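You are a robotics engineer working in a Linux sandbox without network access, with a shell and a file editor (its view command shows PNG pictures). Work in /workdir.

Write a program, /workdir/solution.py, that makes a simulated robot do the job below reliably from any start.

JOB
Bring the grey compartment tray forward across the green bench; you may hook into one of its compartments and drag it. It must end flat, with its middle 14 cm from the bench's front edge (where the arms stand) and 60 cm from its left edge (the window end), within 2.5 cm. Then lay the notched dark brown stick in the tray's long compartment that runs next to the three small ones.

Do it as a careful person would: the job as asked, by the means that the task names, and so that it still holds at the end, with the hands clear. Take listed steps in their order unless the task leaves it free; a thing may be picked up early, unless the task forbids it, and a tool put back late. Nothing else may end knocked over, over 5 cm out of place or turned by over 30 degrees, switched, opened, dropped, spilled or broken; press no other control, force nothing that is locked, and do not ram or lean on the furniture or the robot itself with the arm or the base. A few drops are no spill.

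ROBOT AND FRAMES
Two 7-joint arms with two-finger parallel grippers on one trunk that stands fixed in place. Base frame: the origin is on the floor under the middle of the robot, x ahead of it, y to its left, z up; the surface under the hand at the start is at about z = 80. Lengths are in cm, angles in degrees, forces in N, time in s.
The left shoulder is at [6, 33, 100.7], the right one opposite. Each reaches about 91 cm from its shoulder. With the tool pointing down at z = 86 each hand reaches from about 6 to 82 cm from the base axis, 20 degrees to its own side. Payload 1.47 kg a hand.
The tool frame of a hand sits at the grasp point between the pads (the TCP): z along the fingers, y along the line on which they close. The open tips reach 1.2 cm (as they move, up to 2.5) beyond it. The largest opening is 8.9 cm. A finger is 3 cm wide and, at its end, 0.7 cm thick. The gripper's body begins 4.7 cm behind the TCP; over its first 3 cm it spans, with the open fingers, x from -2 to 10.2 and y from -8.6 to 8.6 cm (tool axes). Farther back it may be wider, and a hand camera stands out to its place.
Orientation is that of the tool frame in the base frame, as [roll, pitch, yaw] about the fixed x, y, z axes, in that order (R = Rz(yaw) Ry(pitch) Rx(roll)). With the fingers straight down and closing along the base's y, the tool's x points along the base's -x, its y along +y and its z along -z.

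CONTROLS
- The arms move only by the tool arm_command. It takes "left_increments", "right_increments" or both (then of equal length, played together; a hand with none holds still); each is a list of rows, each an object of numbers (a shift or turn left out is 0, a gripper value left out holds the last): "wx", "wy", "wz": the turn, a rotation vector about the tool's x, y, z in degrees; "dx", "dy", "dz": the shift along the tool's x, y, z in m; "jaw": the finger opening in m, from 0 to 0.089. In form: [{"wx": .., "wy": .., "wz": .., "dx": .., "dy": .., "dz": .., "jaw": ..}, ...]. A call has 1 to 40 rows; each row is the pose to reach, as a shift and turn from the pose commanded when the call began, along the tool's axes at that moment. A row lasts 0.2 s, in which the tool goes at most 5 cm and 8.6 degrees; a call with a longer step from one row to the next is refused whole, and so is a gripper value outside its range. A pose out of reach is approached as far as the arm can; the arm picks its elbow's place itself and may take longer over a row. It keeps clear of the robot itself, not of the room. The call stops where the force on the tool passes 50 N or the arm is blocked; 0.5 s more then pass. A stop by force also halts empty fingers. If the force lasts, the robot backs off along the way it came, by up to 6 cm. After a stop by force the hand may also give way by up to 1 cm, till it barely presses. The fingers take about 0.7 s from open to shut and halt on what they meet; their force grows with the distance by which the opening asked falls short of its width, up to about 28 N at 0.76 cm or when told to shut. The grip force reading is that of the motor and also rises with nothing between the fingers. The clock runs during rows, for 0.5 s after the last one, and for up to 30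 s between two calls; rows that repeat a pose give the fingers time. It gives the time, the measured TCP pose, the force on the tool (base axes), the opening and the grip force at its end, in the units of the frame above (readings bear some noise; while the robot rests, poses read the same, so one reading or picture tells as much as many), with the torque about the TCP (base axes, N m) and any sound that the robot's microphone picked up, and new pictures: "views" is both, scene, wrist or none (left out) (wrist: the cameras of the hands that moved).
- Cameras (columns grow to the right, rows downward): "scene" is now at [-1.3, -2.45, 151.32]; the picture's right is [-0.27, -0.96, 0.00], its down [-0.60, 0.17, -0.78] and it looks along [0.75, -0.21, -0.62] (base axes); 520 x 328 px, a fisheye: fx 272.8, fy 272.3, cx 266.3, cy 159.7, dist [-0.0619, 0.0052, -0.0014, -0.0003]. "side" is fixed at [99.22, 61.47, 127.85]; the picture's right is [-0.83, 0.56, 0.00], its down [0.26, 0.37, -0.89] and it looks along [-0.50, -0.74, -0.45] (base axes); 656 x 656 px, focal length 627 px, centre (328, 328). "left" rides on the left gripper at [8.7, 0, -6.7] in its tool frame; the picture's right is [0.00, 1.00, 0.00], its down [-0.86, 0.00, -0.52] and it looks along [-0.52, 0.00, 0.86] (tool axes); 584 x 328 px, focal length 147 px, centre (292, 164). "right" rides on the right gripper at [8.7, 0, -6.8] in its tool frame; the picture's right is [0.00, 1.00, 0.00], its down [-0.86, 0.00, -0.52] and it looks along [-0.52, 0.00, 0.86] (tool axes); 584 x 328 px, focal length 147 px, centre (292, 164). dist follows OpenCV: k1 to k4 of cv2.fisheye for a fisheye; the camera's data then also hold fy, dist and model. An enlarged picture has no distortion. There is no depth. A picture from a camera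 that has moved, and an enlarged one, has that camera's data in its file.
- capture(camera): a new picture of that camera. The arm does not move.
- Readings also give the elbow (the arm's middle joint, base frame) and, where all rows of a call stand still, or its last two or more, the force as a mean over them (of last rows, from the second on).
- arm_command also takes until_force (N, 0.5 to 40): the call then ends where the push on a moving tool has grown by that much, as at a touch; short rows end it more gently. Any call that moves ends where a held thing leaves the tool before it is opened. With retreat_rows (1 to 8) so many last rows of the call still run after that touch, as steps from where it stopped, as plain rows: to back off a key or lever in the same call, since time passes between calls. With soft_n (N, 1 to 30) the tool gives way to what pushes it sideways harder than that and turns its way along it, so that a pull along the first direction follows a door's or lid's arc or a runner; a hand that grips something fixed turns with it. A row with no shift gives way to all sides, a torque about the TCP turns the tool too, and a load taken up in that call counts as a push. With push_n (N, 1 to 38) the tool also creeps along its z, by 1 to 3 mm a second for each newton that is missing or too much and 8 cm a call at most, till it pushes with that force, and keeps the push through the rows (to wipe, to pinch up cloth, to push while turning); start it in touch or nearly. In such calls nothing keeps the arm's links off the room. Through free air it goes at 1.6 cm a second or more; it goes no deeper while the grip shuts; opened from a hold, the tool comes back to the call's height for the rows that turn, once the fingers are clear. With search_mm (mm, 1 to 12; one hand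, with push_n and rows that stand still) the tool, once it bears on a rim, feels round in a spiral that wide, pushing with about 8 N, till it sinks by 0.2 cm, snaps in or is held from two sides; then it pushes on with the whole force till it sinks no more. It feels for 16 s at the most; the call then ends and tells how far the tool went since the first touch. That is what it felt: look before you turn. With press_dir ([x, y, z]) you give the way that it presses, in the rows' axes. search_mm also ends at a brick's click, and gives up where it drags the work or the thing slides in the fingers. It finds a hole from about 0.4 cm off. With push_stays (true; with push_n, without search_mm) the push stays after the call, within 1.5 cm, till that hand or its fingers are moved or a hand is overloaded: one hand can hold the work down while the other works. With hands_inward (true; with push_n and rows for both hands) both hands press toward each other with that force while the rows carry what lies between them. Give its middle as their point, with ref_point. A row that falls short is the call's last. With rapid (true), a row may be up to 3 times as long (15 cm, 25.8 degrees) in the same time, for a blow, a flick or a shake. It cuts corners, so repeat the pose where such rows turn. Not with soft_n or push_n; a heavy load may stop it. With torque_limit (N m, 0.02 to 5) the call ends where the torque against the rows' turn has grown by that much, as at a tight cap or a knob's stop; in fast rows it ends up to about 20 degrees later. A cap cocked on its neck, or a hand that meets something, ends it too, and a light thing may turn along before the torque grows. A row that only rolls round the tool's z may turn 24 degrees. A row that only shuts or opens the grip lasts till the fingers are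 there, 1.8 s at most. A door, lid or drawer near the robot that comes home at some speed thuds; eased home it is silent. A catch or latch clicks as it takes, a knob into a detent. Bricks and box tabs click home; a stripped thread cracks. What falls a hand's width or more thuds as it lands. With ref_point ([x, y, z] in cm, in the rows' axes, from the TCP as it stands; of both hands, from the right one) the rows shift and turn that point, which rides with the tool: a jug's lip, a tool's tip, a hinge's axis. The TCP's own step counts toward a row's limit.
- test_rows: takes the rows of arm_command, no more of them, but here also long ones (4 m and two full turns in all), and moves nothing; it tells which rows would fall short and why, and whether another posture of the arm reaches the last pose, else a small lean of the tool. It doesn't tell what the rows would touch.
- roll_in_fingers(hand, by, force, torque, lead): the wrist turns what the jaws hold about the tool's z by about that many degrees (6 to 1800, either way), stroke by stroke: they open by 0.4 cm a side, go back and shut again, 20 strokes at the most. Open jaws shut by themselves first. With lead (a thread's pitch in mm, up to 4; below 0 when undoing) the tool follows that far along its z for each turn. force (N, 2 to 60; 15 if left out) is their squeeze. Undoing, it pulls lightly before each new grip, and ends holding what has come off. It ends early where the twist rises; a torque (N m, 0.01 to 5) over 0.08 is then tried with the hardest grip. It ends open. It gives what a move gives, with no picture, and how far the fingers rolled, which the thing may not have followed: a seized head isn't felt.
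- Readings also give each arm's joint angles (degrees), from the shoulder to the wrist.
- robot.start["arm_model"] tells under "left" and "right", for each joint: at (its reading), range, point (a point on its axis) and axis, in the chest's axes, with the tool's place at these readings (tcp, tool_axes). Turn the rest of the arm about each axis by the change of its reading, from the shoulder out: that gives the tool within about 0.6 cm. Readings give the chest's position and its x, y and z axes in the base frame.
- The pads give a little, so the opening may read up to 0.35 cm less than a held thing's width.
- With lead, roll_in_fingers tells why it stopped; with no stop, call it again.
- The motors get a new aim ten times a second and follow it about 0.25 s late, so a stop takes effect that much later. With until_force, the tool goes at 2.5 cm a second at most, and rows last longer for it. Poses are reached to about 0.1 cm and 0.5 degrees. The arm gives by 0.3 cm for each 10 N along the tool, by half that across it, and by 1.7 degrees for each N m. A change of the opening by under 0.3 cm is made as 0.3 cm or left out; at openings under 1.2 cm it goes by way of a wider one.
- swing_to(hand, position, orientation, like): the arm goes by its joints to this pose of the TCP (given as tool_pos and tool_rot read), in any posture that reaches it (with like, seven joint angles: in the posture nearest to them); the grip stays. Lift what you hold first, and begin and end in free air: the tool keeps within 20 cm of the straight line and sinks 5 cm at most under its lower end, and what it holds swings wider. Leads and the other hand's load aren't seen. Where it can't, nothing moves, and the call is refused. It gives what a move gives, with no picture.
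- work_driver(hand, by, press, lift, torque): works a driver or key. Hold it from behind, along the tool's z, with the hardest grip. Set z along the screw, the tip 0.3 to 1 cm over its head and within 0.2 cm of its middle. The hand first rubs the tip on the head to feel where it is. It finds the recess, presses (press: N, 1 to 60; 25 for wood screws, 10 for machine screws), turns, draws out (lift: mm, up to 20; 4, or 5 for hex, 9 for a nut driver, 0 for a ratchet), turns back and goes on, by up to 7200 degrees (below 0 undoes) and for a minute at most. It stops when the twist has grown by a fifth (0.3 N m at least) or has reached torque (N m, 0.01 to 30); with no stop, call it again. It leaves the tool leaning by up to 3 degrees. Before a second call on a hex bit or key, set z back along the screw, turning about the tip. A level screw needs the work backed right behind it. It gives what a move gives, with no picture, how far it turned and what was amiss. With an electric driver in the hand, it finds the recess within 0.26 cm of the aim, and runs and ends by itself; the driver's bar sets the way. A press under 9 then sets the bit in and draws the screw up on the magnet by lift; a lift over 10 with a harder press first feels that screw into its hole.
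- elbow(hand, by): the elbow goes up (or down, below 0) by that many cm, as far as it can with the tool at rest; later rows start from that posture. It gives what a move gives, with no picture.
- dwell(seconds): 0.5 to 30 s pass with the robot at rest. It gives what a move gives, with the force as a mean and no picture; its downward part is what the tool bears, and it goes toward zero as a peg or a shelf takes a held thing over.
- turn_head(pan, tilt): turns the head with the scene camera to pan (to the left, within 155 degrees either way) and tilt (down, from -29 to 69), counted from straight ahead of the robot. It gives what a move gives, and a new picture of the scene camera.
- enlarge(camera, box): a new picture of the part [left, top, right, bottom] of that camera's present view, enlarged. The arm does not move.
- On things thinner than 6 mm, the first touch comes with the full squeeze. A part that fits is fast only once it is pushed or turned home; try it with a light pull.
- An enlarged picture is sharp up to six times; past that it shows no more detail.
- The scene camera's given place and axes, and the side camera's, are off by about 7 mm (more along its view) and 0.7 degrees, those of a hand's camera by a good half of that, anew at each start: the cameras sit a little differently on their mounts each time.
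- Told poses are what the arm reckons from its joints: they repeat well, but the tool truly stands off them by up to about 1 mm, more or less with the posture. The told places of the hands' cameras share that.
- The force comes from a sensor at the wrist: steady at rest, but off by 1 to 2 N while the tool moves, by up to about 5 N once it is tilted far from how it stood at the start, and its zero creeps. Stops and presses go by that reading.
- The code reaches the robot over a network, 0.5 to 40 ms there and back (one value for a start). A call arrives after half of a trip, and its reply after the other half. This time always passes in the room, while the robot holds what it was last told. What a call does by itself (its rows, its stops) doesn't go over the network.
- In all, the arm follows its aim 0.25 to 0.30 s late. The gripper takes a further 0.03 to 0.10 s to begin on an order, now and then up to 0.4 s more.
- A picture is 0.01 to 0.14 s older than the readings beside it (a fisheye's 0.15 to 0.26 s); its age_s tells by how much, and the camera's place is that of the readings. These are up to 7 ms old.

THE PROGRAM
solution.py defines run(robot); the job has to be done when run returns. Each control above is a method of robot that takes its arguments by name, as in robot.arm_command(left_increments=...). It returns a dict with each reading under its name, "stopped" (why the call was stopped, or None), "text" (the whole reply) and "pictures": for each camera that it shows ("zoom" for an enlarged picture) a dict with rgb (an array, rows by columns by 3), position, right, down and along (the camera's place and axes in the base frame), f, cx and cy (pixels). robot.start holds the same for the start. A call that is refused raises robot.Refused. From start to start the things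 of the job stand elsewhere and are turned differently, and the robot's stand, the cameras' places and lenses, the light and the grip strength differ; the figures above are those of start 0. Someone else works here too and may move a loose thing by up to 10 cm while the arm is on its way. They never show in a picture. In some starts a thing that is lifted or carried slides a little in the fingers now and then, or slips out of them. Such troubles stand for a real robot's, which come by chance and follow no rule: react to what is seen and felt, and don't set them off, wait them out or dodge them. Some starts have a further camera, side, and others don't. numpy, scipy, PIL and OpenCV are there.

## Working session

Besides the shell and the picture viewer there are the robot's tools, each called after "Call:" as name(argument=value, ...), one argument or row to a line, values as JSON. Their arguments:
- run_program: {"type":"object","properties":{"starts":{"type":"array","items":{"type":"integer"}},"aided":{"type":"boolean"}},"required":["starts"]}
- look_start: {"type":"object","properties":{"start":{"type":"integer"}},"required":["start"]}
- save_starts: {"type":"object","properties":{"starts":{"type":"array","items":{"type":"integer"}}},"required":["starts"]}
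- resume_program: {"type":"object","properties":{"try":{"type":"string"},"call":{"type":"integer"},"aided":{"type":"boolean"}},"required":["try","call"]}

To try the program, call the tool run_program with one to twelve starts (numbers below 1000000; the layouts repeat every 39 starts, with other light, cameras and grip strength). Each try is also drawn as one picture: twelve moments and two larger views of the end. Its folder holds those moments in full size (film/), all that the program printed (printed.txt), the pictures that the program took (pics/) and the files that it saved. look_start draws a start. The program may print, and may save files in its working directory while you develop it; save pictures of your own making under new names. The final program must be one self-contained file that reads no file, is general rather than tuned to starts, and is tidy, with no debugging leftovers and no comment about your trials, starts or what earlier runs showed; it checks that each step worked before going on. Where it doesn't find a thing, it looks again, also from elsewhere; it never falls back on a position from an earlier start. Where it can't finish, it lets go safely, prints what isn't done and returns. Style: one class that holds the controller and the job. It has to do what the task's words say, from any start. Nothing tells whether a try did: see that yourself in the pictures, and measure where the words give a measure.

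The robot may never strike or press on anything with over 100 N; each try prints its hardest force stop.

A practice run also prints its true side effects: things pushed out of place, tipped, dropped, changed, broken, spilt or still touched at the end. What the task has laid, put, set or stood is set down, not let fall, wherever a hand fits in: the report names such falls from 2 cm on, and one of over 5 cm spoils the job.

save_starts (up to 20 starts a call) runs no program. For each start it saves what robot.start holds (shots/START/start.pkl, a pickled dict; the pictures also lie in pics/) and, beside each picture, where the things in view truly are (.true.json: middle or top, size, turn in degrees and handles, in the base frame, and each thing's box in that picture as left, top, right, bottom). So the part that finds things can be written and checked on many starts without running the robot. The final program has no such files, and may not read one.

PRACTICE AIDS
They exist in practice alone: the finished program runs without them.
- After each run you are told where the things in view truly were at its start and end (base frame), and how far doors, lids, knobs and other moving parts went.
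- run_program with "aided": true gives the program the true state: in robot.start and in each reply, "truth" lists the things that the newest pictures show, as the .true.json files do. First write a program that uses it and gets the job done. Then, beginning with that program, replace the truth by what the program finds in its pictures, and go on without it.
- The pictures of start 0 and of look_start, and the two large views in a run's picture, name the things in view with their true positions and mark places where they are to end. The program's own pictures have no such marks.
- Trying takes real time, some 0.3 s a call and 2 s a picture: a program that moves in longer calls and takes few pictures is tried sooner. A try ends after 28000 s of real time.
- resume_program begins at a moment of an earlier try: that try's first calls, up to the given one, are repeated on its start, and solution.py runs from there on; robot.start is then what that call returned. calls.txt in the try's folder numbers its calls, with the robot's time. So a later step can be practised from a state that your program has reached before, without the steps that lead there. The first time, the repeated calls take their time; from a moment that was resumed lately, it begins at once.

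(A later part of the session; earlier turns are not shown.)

Call:
run_program(
  starts=[30,31,32,33,34,35,36,37,38],
)

```text
start 30: the program ran to its end; ended at 71 s after 54 calls; force stops 0; side effects: none; picture: runs/017_start30/film.png
truly, at the start (base frame, cm): drawer tray middle [70.2, 10.1, 81.7], turned -90.0 degrees; green bench front strip top [45.5, 5.0, 80.0], turned -90.0 degrees; notched wooden stick middle [53.8, -10.6, 80.9], turned -1.0 degrees; tray top [71.6, 10.1, 80.4], turned -90.0 degrees; wired motor middle [67.5, -17.3, 80.8], turned 90.0 degrees; white motor lead middle [66.4, -20.3, 80.9]; white motor lead end middle [65.2, -22.9, 80.1], turned 26.0 degrees; blue motor lead middle [68.3, -20.6, 80.9]; sawn pine block middle [70.0, -33.5, 81.0], turned 5.0 degrees; wood offcut middle [63.0, -39.0, 80.5], turned -75.0 degrees; rechargeable block battery middle [80.0, -25.0, 83.8], turned -90.0 degrees; lolly stick middle [60.3, 47.5, 80.1], turned -92.0 degrees; battery box middle [78.8, -25.0, 81.3], turned -90.0 degrees
truly, at the end (base frame, cm): drawer tray middle [46.2, 20.0, 81.8], turned -90.0 degrees; green bench front strip top [45.5, 5.0, 80.0], turned -90.0 degrees; notched wooden stick middle [47.6, 17.2, 81.3], turned 0.0 degrees; tray top [47.6, 20.0, 80.4], turned -90.0 degrees; white motor lead middle [66.4, -20.3, 80.9]; wired motor middle [67.5, -17.3, 80.8], turned 90.0 degrees; blue motor lead middle [68.3, -20.6, 80.9]; white motor lead end middle [65.2, -22.9, 80.1], turned 26.0 degrees; battery box switch middle [77.5, -25.0, 83.0], slid to -0.0 (shut 0.0, open 0.8); sawn pine block middle [70.0, -33.5, 81.0], turned 5.0 degrees; rechargeable block battery middle [80.0, -25.0,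 83.8], turned -90.0 degrees; wood offcut middle [63.0, -39.0, 80.5], turned -75.0 degrees; battery box middle [78.8, -25.0, 81.3], turned -90.0 degrees; hot glue stick middle [69.7, 41.5, 80.3], turned 177.0 degrees; hot glue stick middle [67.9, 43.1, 80.3], turned -171.0 degrees; hot glue stick middle [71.7, 42.0, 80.3], turned 4.0 degrees
truly, parts that move: glue gun trigger slides from 0 (shut) to 12 (open) mm: -0 at the start, -0 to -0 on the way, -0 at the end; black push-in terminal turns from 0 (shut) to 90 (open) degrees: 0 at the start, 0 to 0 on the way, 0 at the end; red push-in terminal turns from 0 (shut) to 90 (open) degrees: 0 at the start, 0 to 0 on the way, 0 at the end; battery box switch slides from 0 (shut) to 8 (open) mm: -0 at the start, -0 to -0 on the way, -0 at the end; wired motor shaft turns from 0 (shut) to 360 (open) degrees: 0 at the start, 0 to 0 on the way, 0 at the end
Done: the tray stands 0.3 cm from its place and the stick lies in it.

start 31: the program ran to its end; ended at 63 s after 45 calls; force stops 0; side effects: none; picture: runs/017_start31/film.png
truly, at the start (base frame, cm): drawer tray middle [75.7, 7.3, 81.7], turned -90.0 degrees; green bench front strip top [45.5, 0.0, 80.0], turned -90.0 degrees; notched wooden stick middle [51.6, -9.8, 80.9], turned -113.0 degrees; tray top [77.1, 7.3, 80.4], turned -90.0 degrees; lolly stick middle [60.3, 42.5, 80.1], turned -92.0 degrees; lolly stick middle [62.5, 44.0, 80.1], turned -87.0 degrees; wired motor middle [67.5, -22.3, 80.8], turned 90.0 degrees; hot glue stick middle [67.9, 38.1, 80.3], turned -171.0 degrees; white motor lead middle [66.4, -25.3, 80.9]; hot glue stick middle [69.7, 36.5, 80.3], turned 177.0 degrees; blue motor lead middle [68.3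, -25.6, 80.9]; hot glue stick middle [71.7, 37.0, 80.3], turned 4.0 degrees
truly, at the end (base frame, cm): drawer tray middle [45.7, 15.2, 81.8], turned -90.0 degrees; green bench front strip top [45.5, 0.0, 80.0], turned -90.0 degrees; notched wooden stick middle [46.9, 11.9, 81.3], turned 180.0 degrees; tray top [47.1, 15.2, 80.4], turned -90.0 degrees; wired motor middle [67.5, -22.3, 80.8], turned 90.0 degrees; white motor lead middle [66.4, -25.3, 80.9]; blue motor lead middle [68.3, -25.6, 80.9]; battery box switch middle [77.5, -30.0, 83.0], slid to -0.0 (shut 0.0, open 0.8); black push-in terminal middle [75.7, -29.1, 80.9], turned to 0.0 degrees (shut 0.0, open 90.0); rechargeable block battery middle [80.0, -30.0, 83.8], turned -90.0 degrees; red push-in terminal middle [75.7, -30.9, 80.9], turned to 0.0 degrees (shut 0.0, open 90.0); hot glue stick middle [69.7, 36.5, 80.3], turned 177.0 degrees; hot glue stick middle [67.9, 38.1, 80.3], turned -171.0 degrees; sawn pine block middle [70.0, -38.5, 81.0], turned 5.0 degrees; battery box middle [78.8, -30.0, 81.3], turned -90.0 degrees; hot glue stick middle [71.7, 37.0, 80.3], turned 4.0 degrees
truly, parts that move: red push-in terminal turns from 0 (shut) to 90 (open) degrees: 0 at the start, 0 to 0 on the way, 0 at the end; black push-in terminal turns from 0 (shut) to 90 (open) degrees: 0 at the start, 0 to 0 on the way, 0 at the end; battery box switch slides from 0 (shut) to 8 (open) mm: -0 at the start, -0 to -0 on the way, -0 at the end; glue gun trigger slides from 0 (shut) to 12 (open) mm: -0 at the start, -0 to -0 on the way, -0 at the end; glue gun switch slides from 0 (shut) to 8 (open) mm: 8 at the start, 8 to 8 on the way, 8 at the end
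Done: the tray stands 0.3 cm from its place and the stick lies in it.

start 32: the program ran to its end; ended at 60 s after 45 calls; force stops 0; side effects: none; picture: runs/017_start32/film.png
truly, at the start (base frame, cm): drawer tray middle [69.6, 8.8, 81.7], turned -90.0 degrees; green bench front strip top [50.5, -5.0, 80.0], turned -90.0 degrees; notched wooden stick middle [48.3, -21.1, 80.9], turned -25.0 degrees; tray top [71.0, 8.8, 80.4], turned -90.0 degrees; wired motor middle [72.5, -27.3, 80.8], turned 90.0 degrees
truly, at the end (base frame, cm): drawer tray middle [50.9, 9.9, 81.8], turned -90.0 degrees; green bench front strip top [50.5, -5.0, 80.0], turned -90.0 degrees; notched wooden stick middle [52.2, 7.0, 81.3], turned -1.0 degrees; tray top [52.3, 9.9, 80.4], turned -90.0 degrees; wired motor middle [72.5, -27.3, 80.8], turned 90.0 degrees; lolly stick middle [65.3, 37.5, 80.1], turned -92.0 degrees; hot glue stick middle [72.9, 33.1, 80.3], turned -171.0 degrees; hot glue stick middle [74.7, 31.5, 80.3], turned 177.0 degrees; lolly stick middle [67.5, 39.0, 80.1], turned -87.0 degrees; hot glue stick middle [76.7, 32.0, 80.3], turned 4.0 degrees; battery box switch middle [82.5, -35.0, 83.0], slid to -0.0 (shut 0.0, open 0.8); red push-in terminal middle [80.7, -35.9, 80.9], turned to 0.0 degrees (shut 0.0, open 90.0); rechargeable block battery middle [85.0, -35.0, 83.8], turned -90.0 degrees; hot glue stick middle [85.0, 33.1, 82.0], turned 0.0 degrees; sawn pine block middle [75.0, -43.5, 81.0], turned 5.0 degrees; battery box middle [83.8, -35.0, 81.3], turned -90.0 degrees
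truly, parts that move: black push-in terminal turns from 0 (shut) to 90 (open) degrees: 0 at the start, 0 to 0 on the way, 0 at the end; battery box switch slides from 0 (shut) to 8 (open) mm: -0 at the start, -0 to -0 on the way, -0 at the end; red push-in terminal turns from 0 (shut) to 90 (open) degrees: 0 at the start, 0 to 0 on the way, 0 at the end; glue gun trigger slides from 0 (shut) to 12 (open) mm: -0 at the start, -0 to -0 on the way, -0 at the end
Done: the tray stands 0.1 cm from its place and the stick lies in it.

start 33: the program ran to its end; ended at 63 s after 48 calls; force stops 0; side effects: none; picture: runs/017_start33/film.png
truly, at the start (base frame, cm): drawer tray middle [83.5, 2.1, 81.7], turned -90.0 degrees; green bench front strip top [50.5, 0.0, 80.0], turned -90.0 degrees; notched wooden stick middle [52.5, -7.0, 80.9], turned 69.0 degrees; tray top [84.9, 2.1, 80.4], turned -90.0 degrees; wired motor middle [72.5, -22.3, 80.8], turned 90.0 degrees; wood offcut middle [68.0, -44.0, 80.5], turned -75.0 degrees; lolly stick middle [65.3, 42.5, 80.1], turned -92.0 degrees; sawn pine block middle [75.0, -38.5, 81.0], turned 5.0 degrees
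truly, at the end (base frame, cm): drawer tray middle [51.1, 14.8, 81.8], turned -89.0 degrees; green bench front strip top [50.5, 0.0, 80.0], turned -90.0 degrees; notched wooden stick middle [52.5, 11.7, 81.3], turned 0.0 degrees; tray top [52.5, 14.8, 80.4], turned -89.0 degrees; wired motor middle [72.5, -22.3, 80.8], turned 90.0 degrees; black push-in terminal middle [80.7, -29.1, 80.9], turned to 0.0 degrees (shut 0.0, open 90.0); battery box switch middle [82.5, -30.0, 83.0], slid to -0.0 (shut 0.0, open 0.8); hot glue stick middle [74.7, 36.5, 80.3], turned 177.0 degrees; hot glue stick middle [72.9, 38.1, 80.3], turned -171.0 degrees; lolly stick middle [65.3, 42.5, 80.1], turned -92.0 degrees; red push-in terminal middle [80.7, -30.9, 80.9], turned to 0.0 degrees (shut 0.0, open 90.0); sawn pine block middle [75.0, -38.5, 81.0], turned 5.0 degrees; rechargeable block battery middle [85.0, -30.0, 83.8], turned -90.0 degrees; hot glue stick middle [76.7, 37.0, 80.3], turned 4.0 degrees; wood offcut middle [68.0, -44.0, 80.5], turned -75.0 degrees; lolly stick middle [67.5, 44.0, 80.1], turned -87.0 degrees
truly, parts that move: black push-in terminal turns from 0 (shut) to 90 (open) degrees: 0 at the start, 0 to 0 on the way, 0 at the end; red push-in terminal turns from 0 (shut) to 90 (open) degrees: 0 at the start, 0 to 0 on the way, 0 at the end; battery box switch slides from 0 (shut) to 8 (open) mm: -0 at the start, -0 to -0 on the way, -0 at the end; glue gun trigger slides from 0 (shut) to 12 (open) mm: -0 at the start, -0 to -0 on the way, -0 at the end; glue gun switch slides from 0 (shut) to 8 (open) mm: 8 at the start, 8 to 8 on the way, 8 at the end
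Done: the tray stands 0.2 cm from its place and the stick lies in it.

start 34: the program ran to its end; ended at 70 s after 54 calls; force stops 0; side effects: none; picture: runs/017_start34/film.png
truly, at the start (base frame, cm): drawer tray middle [73.2, -3.5, 81.7], turned -90.0 degrees; green bench front strip top [40.5, -5.0, 80.0], turned -90.0 degrees; notched wooden stick middle [45.9, -20.5, 80.9], turned -54.0 degrees; tray top [74.6, -3.5, 80.4], turned -90.0 degrees; wired motor middle [62.5, -27.3, 80.8], turned 90.0 degrees; lolly stick middle [55.3, 37.5, 80.1], turned -92.0 degrees; hot glue stick middle [62.9, 33.1, 80.3], turned -171.0 degrees; hot glue stick middle [64.7, 31.5, 80.3], turned 177.0 degrees; lolly stick middle [57.5, 39.0, 80.1], turned -87.0 degrees; hot glue stick middle [66.7, 32.0, 80.3], turned 4.0 degrees; battery box switch middle [72.5, -35.0, 83.0], slid to -0.0 (shut 0.0, open 0.8); sawn pine block middle [65.0, -43.5, 81.0], turned 5.0 degrees; wood offcut middle [58.0, -49.0, 80.5], turned -75.0 degrees; rechargeable block battery middle [75.0, -35.0, 83.8], turned -90.0 degrees; battery box middle [73.8, -35.0, 81.3], turned -90.0 degrees; hot glue stick middle [75.0, 33.1, 82.0], turned 0.0 degrees
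truly, at the end (base frame, cm): drawer tray middle [40.6, 10.0, 81.8], turned -90.0 degrees; green bench front strip top [40.5, -5.0, 80.0], turned -90.0 degrees; notched wooden stick middle [42.1, 6.6, 81.3], turned -1.0 degrees; tray top [42.0, 10.0, 80.4], turned -90.0 degrees; wired motor middle [62.5, -27.3, 80.8], turned 90.0 degrees; hot glue stick middle [64.7, 31.5, 80.3], turned 177.0 degrees; hot glue stick middle [62.9, 33.1, 80.3], turned -171.0 degrees; hot glue stick middle [66.7, 32.0, 80.3], turned 4.0 degrees; lolly stick middle [55.3, 37.5, 80.1], turned -92.0 degrees; push-on toy wheel middle [92.1, -16.4, 105.5], turned -90.0 degrees; battery box switch middle [72.5, -35.0, 83.0], slid to -0.0 (shut 0.0, open 0.8); push-on toy wheel middle [92.1, -20.4, 105.5], turned -90.0 degrees; rechargeable block battery middle [75.0, -35.0, 83.8], turned -90.0 degrees; bottle top middle [92.1, -9.7, 113.5], turned -90.0 degrees; lolly stick middle [57.5, 39.0, 80.1], turned -87.0 degrees; hot glue stick middle [75.0, 33.1, 82.0], turned 0.0 degrees
truly, parts that move: battery box switch slides from 0 (shut) to 8 (open) mm: -0 at the start, -0 to -0 on the way, -0 at the end; red push-in terminal turns from 0 (shut) to 90 (open) degrees: 0 at the start, 0 to 0 on the way, 0 at the end; black push-in terminal turns from 0 (shut) to 90 (open) degrees: 0 at the start, 0 to 0 on the way, 0 at the end; glue gun trigger slides from 0 (shut) to 12 (open) mm: -0 at the start, -0 to -0 on the way, -0 at the end; wired motor shaft turns from 0 (shut) to 360 (open) degrees: 0 at the start, 0 to 0 on the way, 0 at the end
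Done: the tray stands 0.3 cm from its place and the stick lies in it.

start 35: the program ran to its end; ended at 89 s after 65 calls; force stops 0; side effects: none; picture: runs/017_start35/film.png
truly, at the start (base frame, cm): drawer tray middle [71.1, -2.6, 81.7], turned -90.0 degrees; green bench front strip top [40.5, 0.0, 80.0], turned -90.0 degrees; notched wooden stick middle [50.1, -22.2, 80.9], turned -165.0 degrees; tray top [72.5, -2.6, 80.4], turned -90.0 degrees; wired motor middle [62.5, -22.3, 80.8], turned 90.0 degrees; wood offcut middle [58.0, -44.0, 80.5], turned -75.0 degrees; sawn pine block middle [65.0, -38.5, 81.0], turned 5.0 degrees; black push-in terminal middle [70.7, -29.1, 80.9], turned to 0.0 degrees (shut 0.0, open 90.0); red push-in terminal middle [70.7, -30.9, 80.9], turned to 0.0 degrees (shut 0.0, open 90.0); battery box switch middle [72.5, -30.0, 83.0], slid to -0.0 (shut 0.0, open 0.8); rechargeable block battery middle [75.0, -30.0, 83.8], turned -90.0 degrees; battery box middle [73.8, -30.0, 81.3], turned -90.0 degrees; wood offcut middle [56.5, -53.0, 80.5], turned -35.0 degrees
truly, at the end (base frame, cm): drawer tray middle [40.7, 15.2, 81.8], turned -89.0 degrees; green bench front strip top [40.5, 0.0, 80.0], turned -90.0 degrees; notched wooden stick middle [42.1, 12.2, 81.3], turned -179.0 degrees; tray top [42.0, 15.3, 80.4], turned -89.0 degrees; wired motor middle [62.5, -22.3, 80.8], turned 90.0 degrees; battery box switch middle [72.5, -30.0, 83.0], slid to -0.0 (shut 0.0, open 0.8); black push-in terminal middle [70.7, -29.1, 80.9], turned to 0.0 degrees (shut 0.0, open 90.0); rechargeable block battery middle [75.0, -30.0, 83.8], turned -90.0 degrees; red push-in terminal middle [70.7, -30.9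, 80.9], turned to 0.0 degrees (shut 0.0, open 90.0); battery box middle [73.8, -30.0, 81.3], turned -90.0 degrees; push-on toy wheel middle [92.1, -15.4, 105.5], turned -90.0 degrees; hot glue stick middle [64.7, 36.5, 80.3], turned 177.0 degrees; push-on toy wheel middle [92.1, -11.4, 105.5], turned -90.0 degrees; hot glue stick middle [62.9, 38.1, 80.3], turned -171.0 degrees; sawn pine block middle [65.0, -38.5, 81.0], turned 5.0 degrees; hot glue stick middle [66.7, 37.0, 80.3], turned 4.0 degrees
truly, parts that move: black push-in terminal turns from 0 (shut) to 90 (open) degrees: 0 at the start, 0 to 0 on the way, 0 at the end; red push-in terminal turns from 0 (shut) to 90 (open) degrees: 0 at the start, 0 to 0 on the way, 0 at the end; battery box switch slides from 0 (shut) to 8 (open) mm: -0 at the start, -0 to -0 on the way, -0 at the end; glue gun trigger slides from 0 (shut) to 12 (open) mm: -0 at the start, -0 to -0 on the way, -0 at the end; wired motor shaft turns from 0 (shut) to 360 (open) degrees: 0 at the start, 0 to 0 on the way, 0 at the end
Looking again: the stick slipped out of the fingers.
Looking again: the stick slipped out of the fingers.
Done: the tray stands 0.1 cm from its place and the stick lies in it.

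start 36: the program ran to its end; ended at 61 s after 45 calls; force stops 0; side effects: none; picture: runs/017_start36/film.png
truly, at the start (base frame, cm): drawer tray middle [71.5, 0.8, 81.7], turned -90.0 degrees; green bench front strip top [40.5, 0.0, 80.0], turned -90.0 degrees; notched wooden stick middle [42.6, -23.3, 80.9], turned -75.0 degrees; tray top [72.9, 0.8, 80.4], turned -90.0 degrees; wired motor middle [62.5, -22.3, 80.8], turned 90.0 degrees
truly, at the end (base frame, cm): drawer tray middle [40.9, 14.8, 81.8], turned -90.0 degrees; green bench front strip top [40.5, 0.0, 80.0], turned -90.0 degrees; notched wooden stick middle [42.3, 11.5, 81.3], turned 0.0 degrees; tray top [42.3, 14.8, 80.4], turned -90.0 degrees; wired motor middle [62.5, -22.3, 80.8], turned 90.0 degrees; battery box switch middle [72.5, -30.0, 83.0], slid to -0.0 (shut 0.0, open 0.8); black push-in terminal middle [70.7, -29.1, 80.9], turned to 0.0 degrees (shut 0.0, open 90.0); rechargeable block battery middle [75.0, -30.0, 83.8], turned -90.0 degrees; red push-in terminal middle [70.7, -30.9, 80.9], turned to 0.0 degrees (shut 0.0, open 90.0); battery box middle [73.8, -30.0, 81.3], turned -90.0 degrees; hot glue stick middle [64.7, 36.5, 80.3], turned 177.0 degrees; push-on toy wheel middle [92.1, -15.4, 105.5], turned -90.0 degrees; push-on toy wheel middle [92.1, -11.4, 105.5], turned -90.0 degrees; hot glue stick middle [62.9, 38.1, 80.3], turned -171.0 degrees; sawn pine block middle [65.0, -38.5, 81.0], turned 5.0 degrees; hot glue stick middle [66.7, 37.0, 80.3], turned 4.0 degrees
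truly, parts that move: red push-in terminal turns from 0 (shut) to 90 (open) degrees: 0 at the start, 0 to 0 on the way, 0 at the end; black push-in terminal turns from 0 (shut) to 90 (open) degrees: 0 at the start, 0 to 0 on the way, 0 at the end; battery box switch slides from 0 (shut) to 8 (open) mm: -0 at the start, -0 to -0 on the way, -0 at the end; glue gun trigger slides from 0 (shut) to 12 (open) mm: -0 at the start, -0 to -0 on the way, -0 at the end
Done: the tray stands 0.3 cm from its place and the stick lies in it.

start 37: the program ran to its end; ended at 61 s after 45 calls; force stops 0; side effects: none; picture: runs/017_start37/film.png
truly, at the start (base frame, cm): drawer tray middle [70.2, 10.7, 81.7], turned -90.0 degrees; green bench front strip top [45.5, 0.0, 80.0], turned -90.0 degrees; notched wooden stick middle [49.4, -22.2, 80.9], turned -32.0 degrees; tray top [71.6, 10.7, 80.4], turned -90.0 degrees; lolly stick middle [60.3, 42.5, 80.1], turned -92.0 degrees; lolly stick middle [62.5, 44.0, 80.1], turned -87.0 degrees; hot glue stick middle [67.9, 38.1, 80.3], turned -171.0 degrees; white motor lead middle [66.4, -25.2, 80.9]; wired motor middle [67.5, -22.3, 80.8], turned 90.0 degrees; hot glue stick middle [69.6, 36.5, 80.3], turned 177.0 degrees; blue motor lead middle [68.3, -25.6, 80.9]; hot glue stick middle [71.7, 37.0, 80.3], turned 4.0 degrees
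truly, at the end (base frame, cm): drawer tray middle [46.4, 14.8, 81.8], turned -90.0 degrees; green bench front strip top [45.5, 0.0, 80.0], turned -90.0 degrees; notched wooden stick middle [48.0, 11.6, 81.3], turned 1.0 degrees; tray top [47.8, 14.8, 80.4], turned -90.0 degrees; wired motor middle [67.5, -22.3, 80.8], turned 90.0 degrees; white motor lead middle [66.4, -25.2, 80.9]; blue motor lead middle [68.3, -25.6, 80.9]; battery box switch middle [77.6, -30.0, 83.0], slid to -0.0 (shut 0.0, open 0.8); black push-in terminal middle [75.7, -29.1, 80.9], turned to 0.0 degrees (shut 0.0, open 90.0); rechargeable block battery middle [80.0, -30.0, 83.8], turned -90.0 degrees; red push-in terminal middle [75.7, -30.9, 80.9], turned to 0.0 degrees (shut 0.0, open 90.0); hot glue stick middle [69.6, 36.5, 80.3], turned 177.0 degrees; hot glue stick middle [67.9, 38.1, 80.3], turned -171.0 degrees; sawn pine block middle [70.0, -38.5, 81.0], turned 5.0 degrees; battery box middle [78.9, -30.0, 81.3], turned -90.0 degrees; hot glue stick middle [71.7, 37.0, 80.3], turned 4.0 degrees
truly, parts that move: red push-in terminal turns from 0 (shut) to 90 (open) degrees: 0 at the start, 0 to 0 on the way, 0 at the end; black push-in terminal turns from 0 (shut) to 90 (open) degrees: 0 at the start, 0 to 0 on the way, 0 at the end; battery box switch slides from 0 (shut) to 8 (open) mm: -0 at the start, -0 to -0 on the way, -0 at the end; glue gun trigger slides from 0 (shut) to 12 (open) mm: -0 at the start, -0 to -0 on the way, -0 at the end; wired motor shaft turns from 0 (shut) to 360 (open) degrees: 0 at the start, 0 to 0 on the way, 0 at the end
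Done: the tray stands 0.3 cm from its place and the stick lies in it.

start 38: the program ran to its end; ended at 61 s after 45 calls; force stops 0; side effects: none; picture: runs/017_start38/film.png
truly, at the start (base frame, cm): drawer tray middle [73.7, 0.2, 81.7], turned -90.0 degrees; green bench front strip top [45.5, 0.0, 80.0], turned -90.0 degrees; notched wooden stick middle [57.4, -12.4, 80.9], turned 14.0 degrees; tray top [75.1, 0.2, 80.4], turned -90.0 degrees; wired motor middle [67.5, -22.3, 80.8], turned 90.0 degrees; black push-in terminal middle [75.7, -29.1, 80.9], turned to 0.0 degrees (shut 0.0, open 90.0); wood offcut middle [63.0, -44.0, 80.5], turned -75.0 degrees; sawn pine block middle [70.0, -38.5, 81.0], turned 5.0 degrees; battery box switch middle [77.5, -30.0, 83.0], slid to -0.0 (shut 0.0, open 0.8); rechargeable block battery middle [80.0, -30.0, 83.8], turned -90.0 degrees; battery box middle [78.8, -30.0, 81.3], turned -90.0 degrees
truly, at the end (base frame, cm): drawer tray middle [46.2, 15.0, 81.8], turned -90.0 degrees; green bench front strip top [45.5, 0.0, 80.0], turned -90.0 degrees; notched wooden stick middle [47.7, 12.0, 81.3], turned 0.0 degrees; tray top [47.6, 15.0, 80.4], turned -90.0 degrees; wired motor middle [67.5, -22.3, 80.8], turned 90.0 degrees; battery box switch middle [77.5, -30.0, 83.0], slid to -0.0 (shut 0.0, open 0.8); black push-in terminal middle [75.7, -29.1, 80.9], turned to 0.0 degrees (shut 0.0, open 90.0); rechargeable block battery middle [80.0, -30.0, 83.8], turned -90.0 degrees; hot glue stick middle [69.7, 36.5, 80.3], turned 177.0 degrees; hot glue stick middle [67.9, 38.1, 80.3], turned -171.0 degrees; sawn pine block middle [70.0, -38.5, 81.0], turned 5.0 degrees; battery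 box middle [78.8, -30.0, 81.3], turned -90.0 degrees; hot glue stick middle [71.7, 37.0, 80.3], turned 4.0 degrees; lolly stick middle [60.3, 42.5, 80.1], turned -92.0 degrees; wood offcut middle [63.0, -44.0, 80.5], turned -75.0 degrees; lolly stick middle [62.5, 44.0, 80.1], turned -87.0 degrees
truly, parts that move: black push-in terminal turns from 0 (shut) to 90 (open) degrees: 0 at the start, 0 to 0 on the way, 0 at the end; battery box switch slides from 0 (shut) to 8 (open) mm: -0 at the start, -0 to -0 on the way, -0 at the end; red push-in terminal turns from 0 (shut) to 90 (open) degrees: 0 at the start, 0 to 0 on the way, 0 at the end; glue gun trigger slides from 0 (shut) to 12 (open) mm: -0 at the start, -0 to -0 on the way, -0 at the end; wired motor shaft turns from 0 (shut) to 360 (open) degrees: 0 at the start, 0 to 0 on the way, 0 at the end
Done: the tray stands 0.3 cm from its place and the stick lies in it.
```

View /workdir/runs/016_start25/film.png

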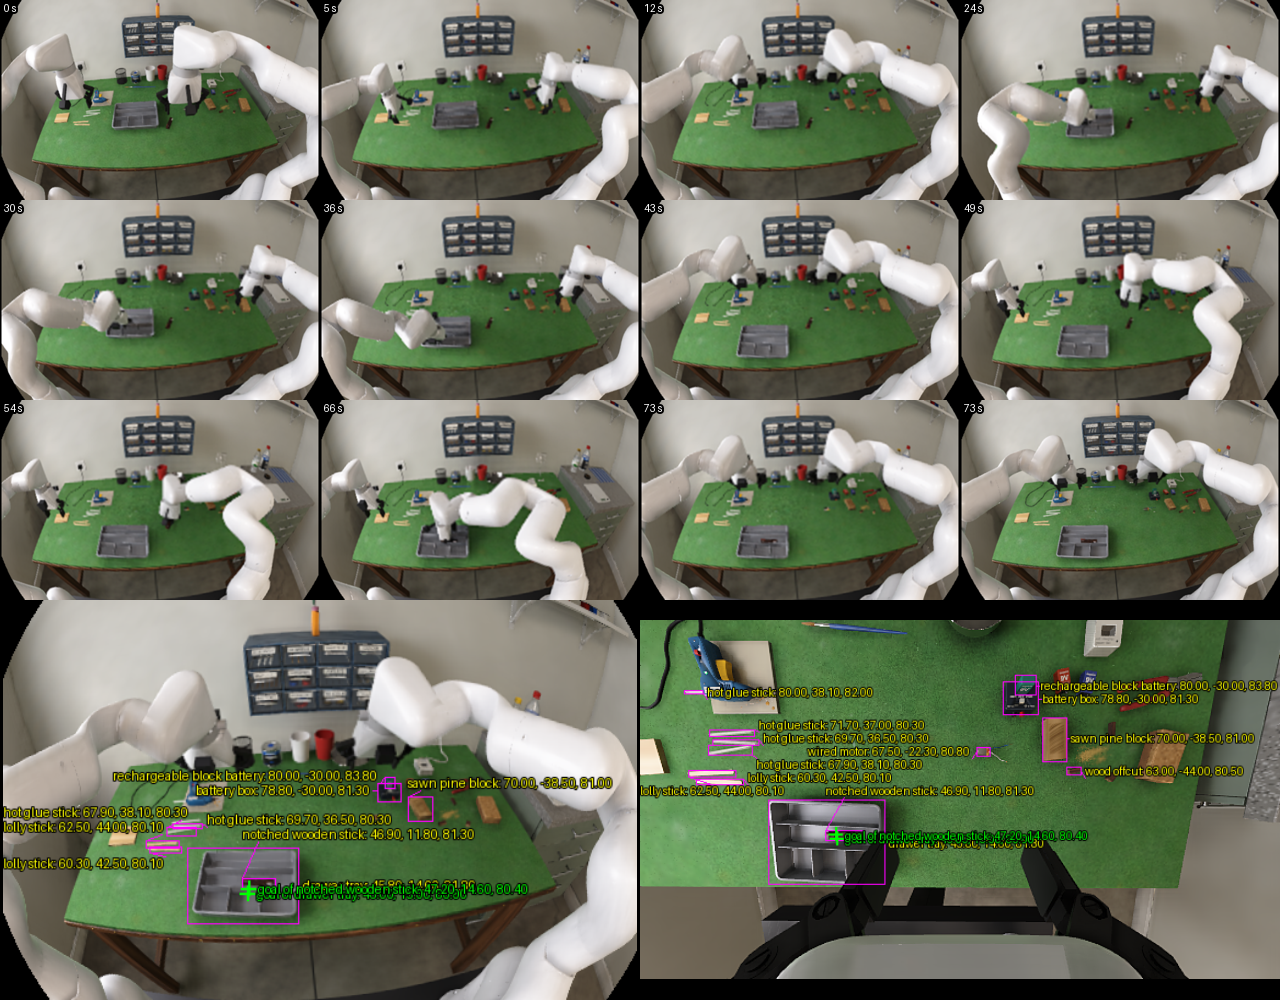

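```bash
cd /workdir; ls -la; cmp solution.py dev/main_v1.py && echo same; wc -l solution.py; python3 -m py_compile solution.py && echo compiles; grep -nE "open\(|truth|pickle|imwrite|imread|\.save\(|start [0-9]" solution.py
```

```text
total 92
drwxr-xr-x  8 agent agent  4096 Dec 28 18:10 .
drwxr-xr-x 22 root  root   4096 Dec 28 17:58 ..
drwxr-xr-x  2 agent agent  4096 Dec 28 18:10 data
drwxr-xr-x  2 agent agent  4096 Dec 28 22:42 dev
-rw-r--r--  1 agent agent   764 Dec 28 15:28 mont.py
drwxr-xr-x  2 agent agent  4096 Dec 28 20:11 pics
drwxr-xr-x 96 agent agent  4096 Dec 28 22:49 runs
drwxr-xr-x 22 agent agent  4096 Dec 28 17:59 shots
-rw-r--r--  1 agent agent 49150 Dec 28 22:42 solution.py
drwxr-xr-x  3 agent agent  4096 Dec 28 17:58 start0
-rw-r--r--  1 agent agent   571 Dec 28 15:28 summ.py
same
969 solution.py
compiles
```

```bash
cd /workdir; find . -name printed.txt -printf '%T@ %p\n' | sort -n | tail -24 | while read t p; do d=$(dirname $p); echo "== $d  ($(wc -l < $d/calls.txt) calls)"; cat $p | head -20; done
```

```text
== ./runs/014_start25324  (66 calls)
Looking again: the stick slipped out of the fingers.
Done: the tray stands 0.0 cm from its place and the stick lies in it.
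clock 90.3 calls 67 cpu 6.0
== ./runs/015_start124  (73 calls)
STAGED (1.4, -12.65, 0) at 48 [  1.2 -15.2   3.1] 269.0 35
Done: the tray stands 0.3 cm from its place and the stick lies in it.
clock 107.1 calls 74 cpu 6.0
== ./runs/015_start119  (112 calls)
STAGED (1.4, -13.8, 0) at 52 [  1.4 -15.1   3.1] -90.0 35
Looking again: the stick could not be laid in its compartment.
Done: the tray stands 0.4 cm from its place and the stick lies in it.
clock 155.1 calls 113 cpu 9.1
== ./runs/015_start127  (122 calls)
STAGED (1.4, -14.6, 90) at 55 [  1.3 -14.6   0.9] 178.0 0
Done: the tray stands 0.3 cm from its place and the stick lies in it.
clock 160.5 calls 123 cpu 8.4
== ./runs/015_start158  (139 calls)
STAGED (1.4, -13.8, 0) at 97 [  1.4 -15.1   3.1] -90.0 35
Looking again: the stick slipped out of the fingers.
Done: the tray stands 0.1 cm from its place and the stick lies in it.
clock 190.7 calls 140 cpu 13.3
== ./runs/016_start21  (45 calls)
Done: the tray stands 0.2 cm from its place and the stick lies in it.
== ./runs/016_start29  (52 calls)
Done: the tray stands 0.1 cm from its place and the stick lies in it.
== ./runs/016_start23  (45 calls)
Done: the tray stands 0.5 cm from its place and the stick lies in it.
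== ./runs/016_start26  (54 calls)
Done: the tray stands 0.5 cm from its place and the stick lies in it.
== ./runs/016_start28  (45 calls)
Done: the tray stands 0.1 cm from its place and the stick lies in it.
== ./runs/016_start27  (60 calls)
Done: the tray stands 0.1 cm from its place and the stick lies in it.
== ./runs/016_start20  (45 calls)
Done: the tray stands 0.4 cm from its place and the stick lies in it.
== ./runs/016_start22  (55 calls)
Done: the tray stands 0.1 cm from its place and the stick lies in it.
== ./runs/016_start24  (54 calls)
Done: the tray stands 0.2 cm from its place and the stick lies in it.
== ./runs/016_start25  (55 calls)
Done: the tray stands 0.4 cm from its place and the stick lies in it.
== ./runs/017_start32  (45 calls)
Done: the tray stands 0.1 cm from its place and the stick lies in it.
== ./runs/017_start31  (45 calls)
Done: the tray stands 0.3 cm from its place and the stick lies in it.
== ./runs/017_start37  (45 calls)
Done: the tray stands 0.3 cm from its place and the stick lies in it.
== ./runs/017_start34  (54 calls)
Done: the tray stands 0.3 cm from its place and the stick lies in it.
== ./runs/017_start36  (45 calls)
Done: the tray stands 0.3 cm from its place and the stick lies in it.
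== ./runs/017_start33  (48 calls)
Done: the tray stands 0.2 cm from its place and the stick lies in it.
== ./runs/017_start30  (54 calls)
Done: the tray stands 0.3 cm from its place and the stick lies in it.
== ./runs/017_start38  (45 calls)
Done: the tray stands 0.3 cm from its place and the stick lies in it.
== ./runs/017_start35  (65 calls)
Looking again: the stick slipped out of the fingers.
Looking again: the stick slipped out of the fingers.
Done: the tray stands 0.1 cm from its place and the stick lies in it.
```

```bash
cd /workdir; echo; ls runs/017_start35 runs/017_start35/film; ls runs | tail -30; cut -c1-200 runs/017_start35/calls.txt | tail -40
```

```text
runs/017_start35:
calls.txt
film
film.png
pics
printed.txt
solution.py

runs/017_start35/film:
00_0s.png
01_6s.png
02_18s.png
03_24s.png
04_30s.png
05_42s.png
06_48s.png
07_59s.png
08_67s.png
09_73s.png
10_85s.png
11_89s.png
014_start3940
014_start41356
014_start46700
014_start52045
014_start57369
014_start62720
014_start9285
015_start119
015_start124
015_start127
015_start158
016_start20
016_start21
016_start22
016_start23
016_start24
016_start25
016_start26
016_start27
016_start28
016_start29
017_start30
017_start31
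017_start32
017_start33
017_start34
017_start35
017_start36
017_start37
017_start38
26 32.1 s arm_command
27 35.1 s arm_command
28 36.5 s arm_command
29 36.5 s capture
30 38.6 s arm_command
31 38.6 s capture
32 42.2 s arm_command
33 42.2 s capture
34 43.4 s arm_command
35 45.4 s arm_command
36 47.9 s arm_command
37 47.9 s capture
38 48.0 s capture
39 52.5 s arm_command
40 52.5 s capture
41 54.0 s arm_command
42 56.6 s arm_command
43 56.6 s capture
44 57.8 s arm_command
45 59.3 s arm_command
46 61.4 s arm_command
47 62.5 s arm_command
48 63.9 s arm_command
49 67.5 s arm_command
50 67.5 s capture
51 67.5 s capture
52 71.7 s arm_command
53 71.7 s capture
54 73.2 s arm_command
55 75.9 s arm_command
56 76.0 s capture
57 77.3 s arm_command
58 78.9 s arm_command
59 80.2 s arm_command
60 82.4 s arm_command
61 83.5 s arm_command
62 84.9 s arm_command
63 88.5 s arm_command
64 88.5 s capture
65 88.5 s capture
```

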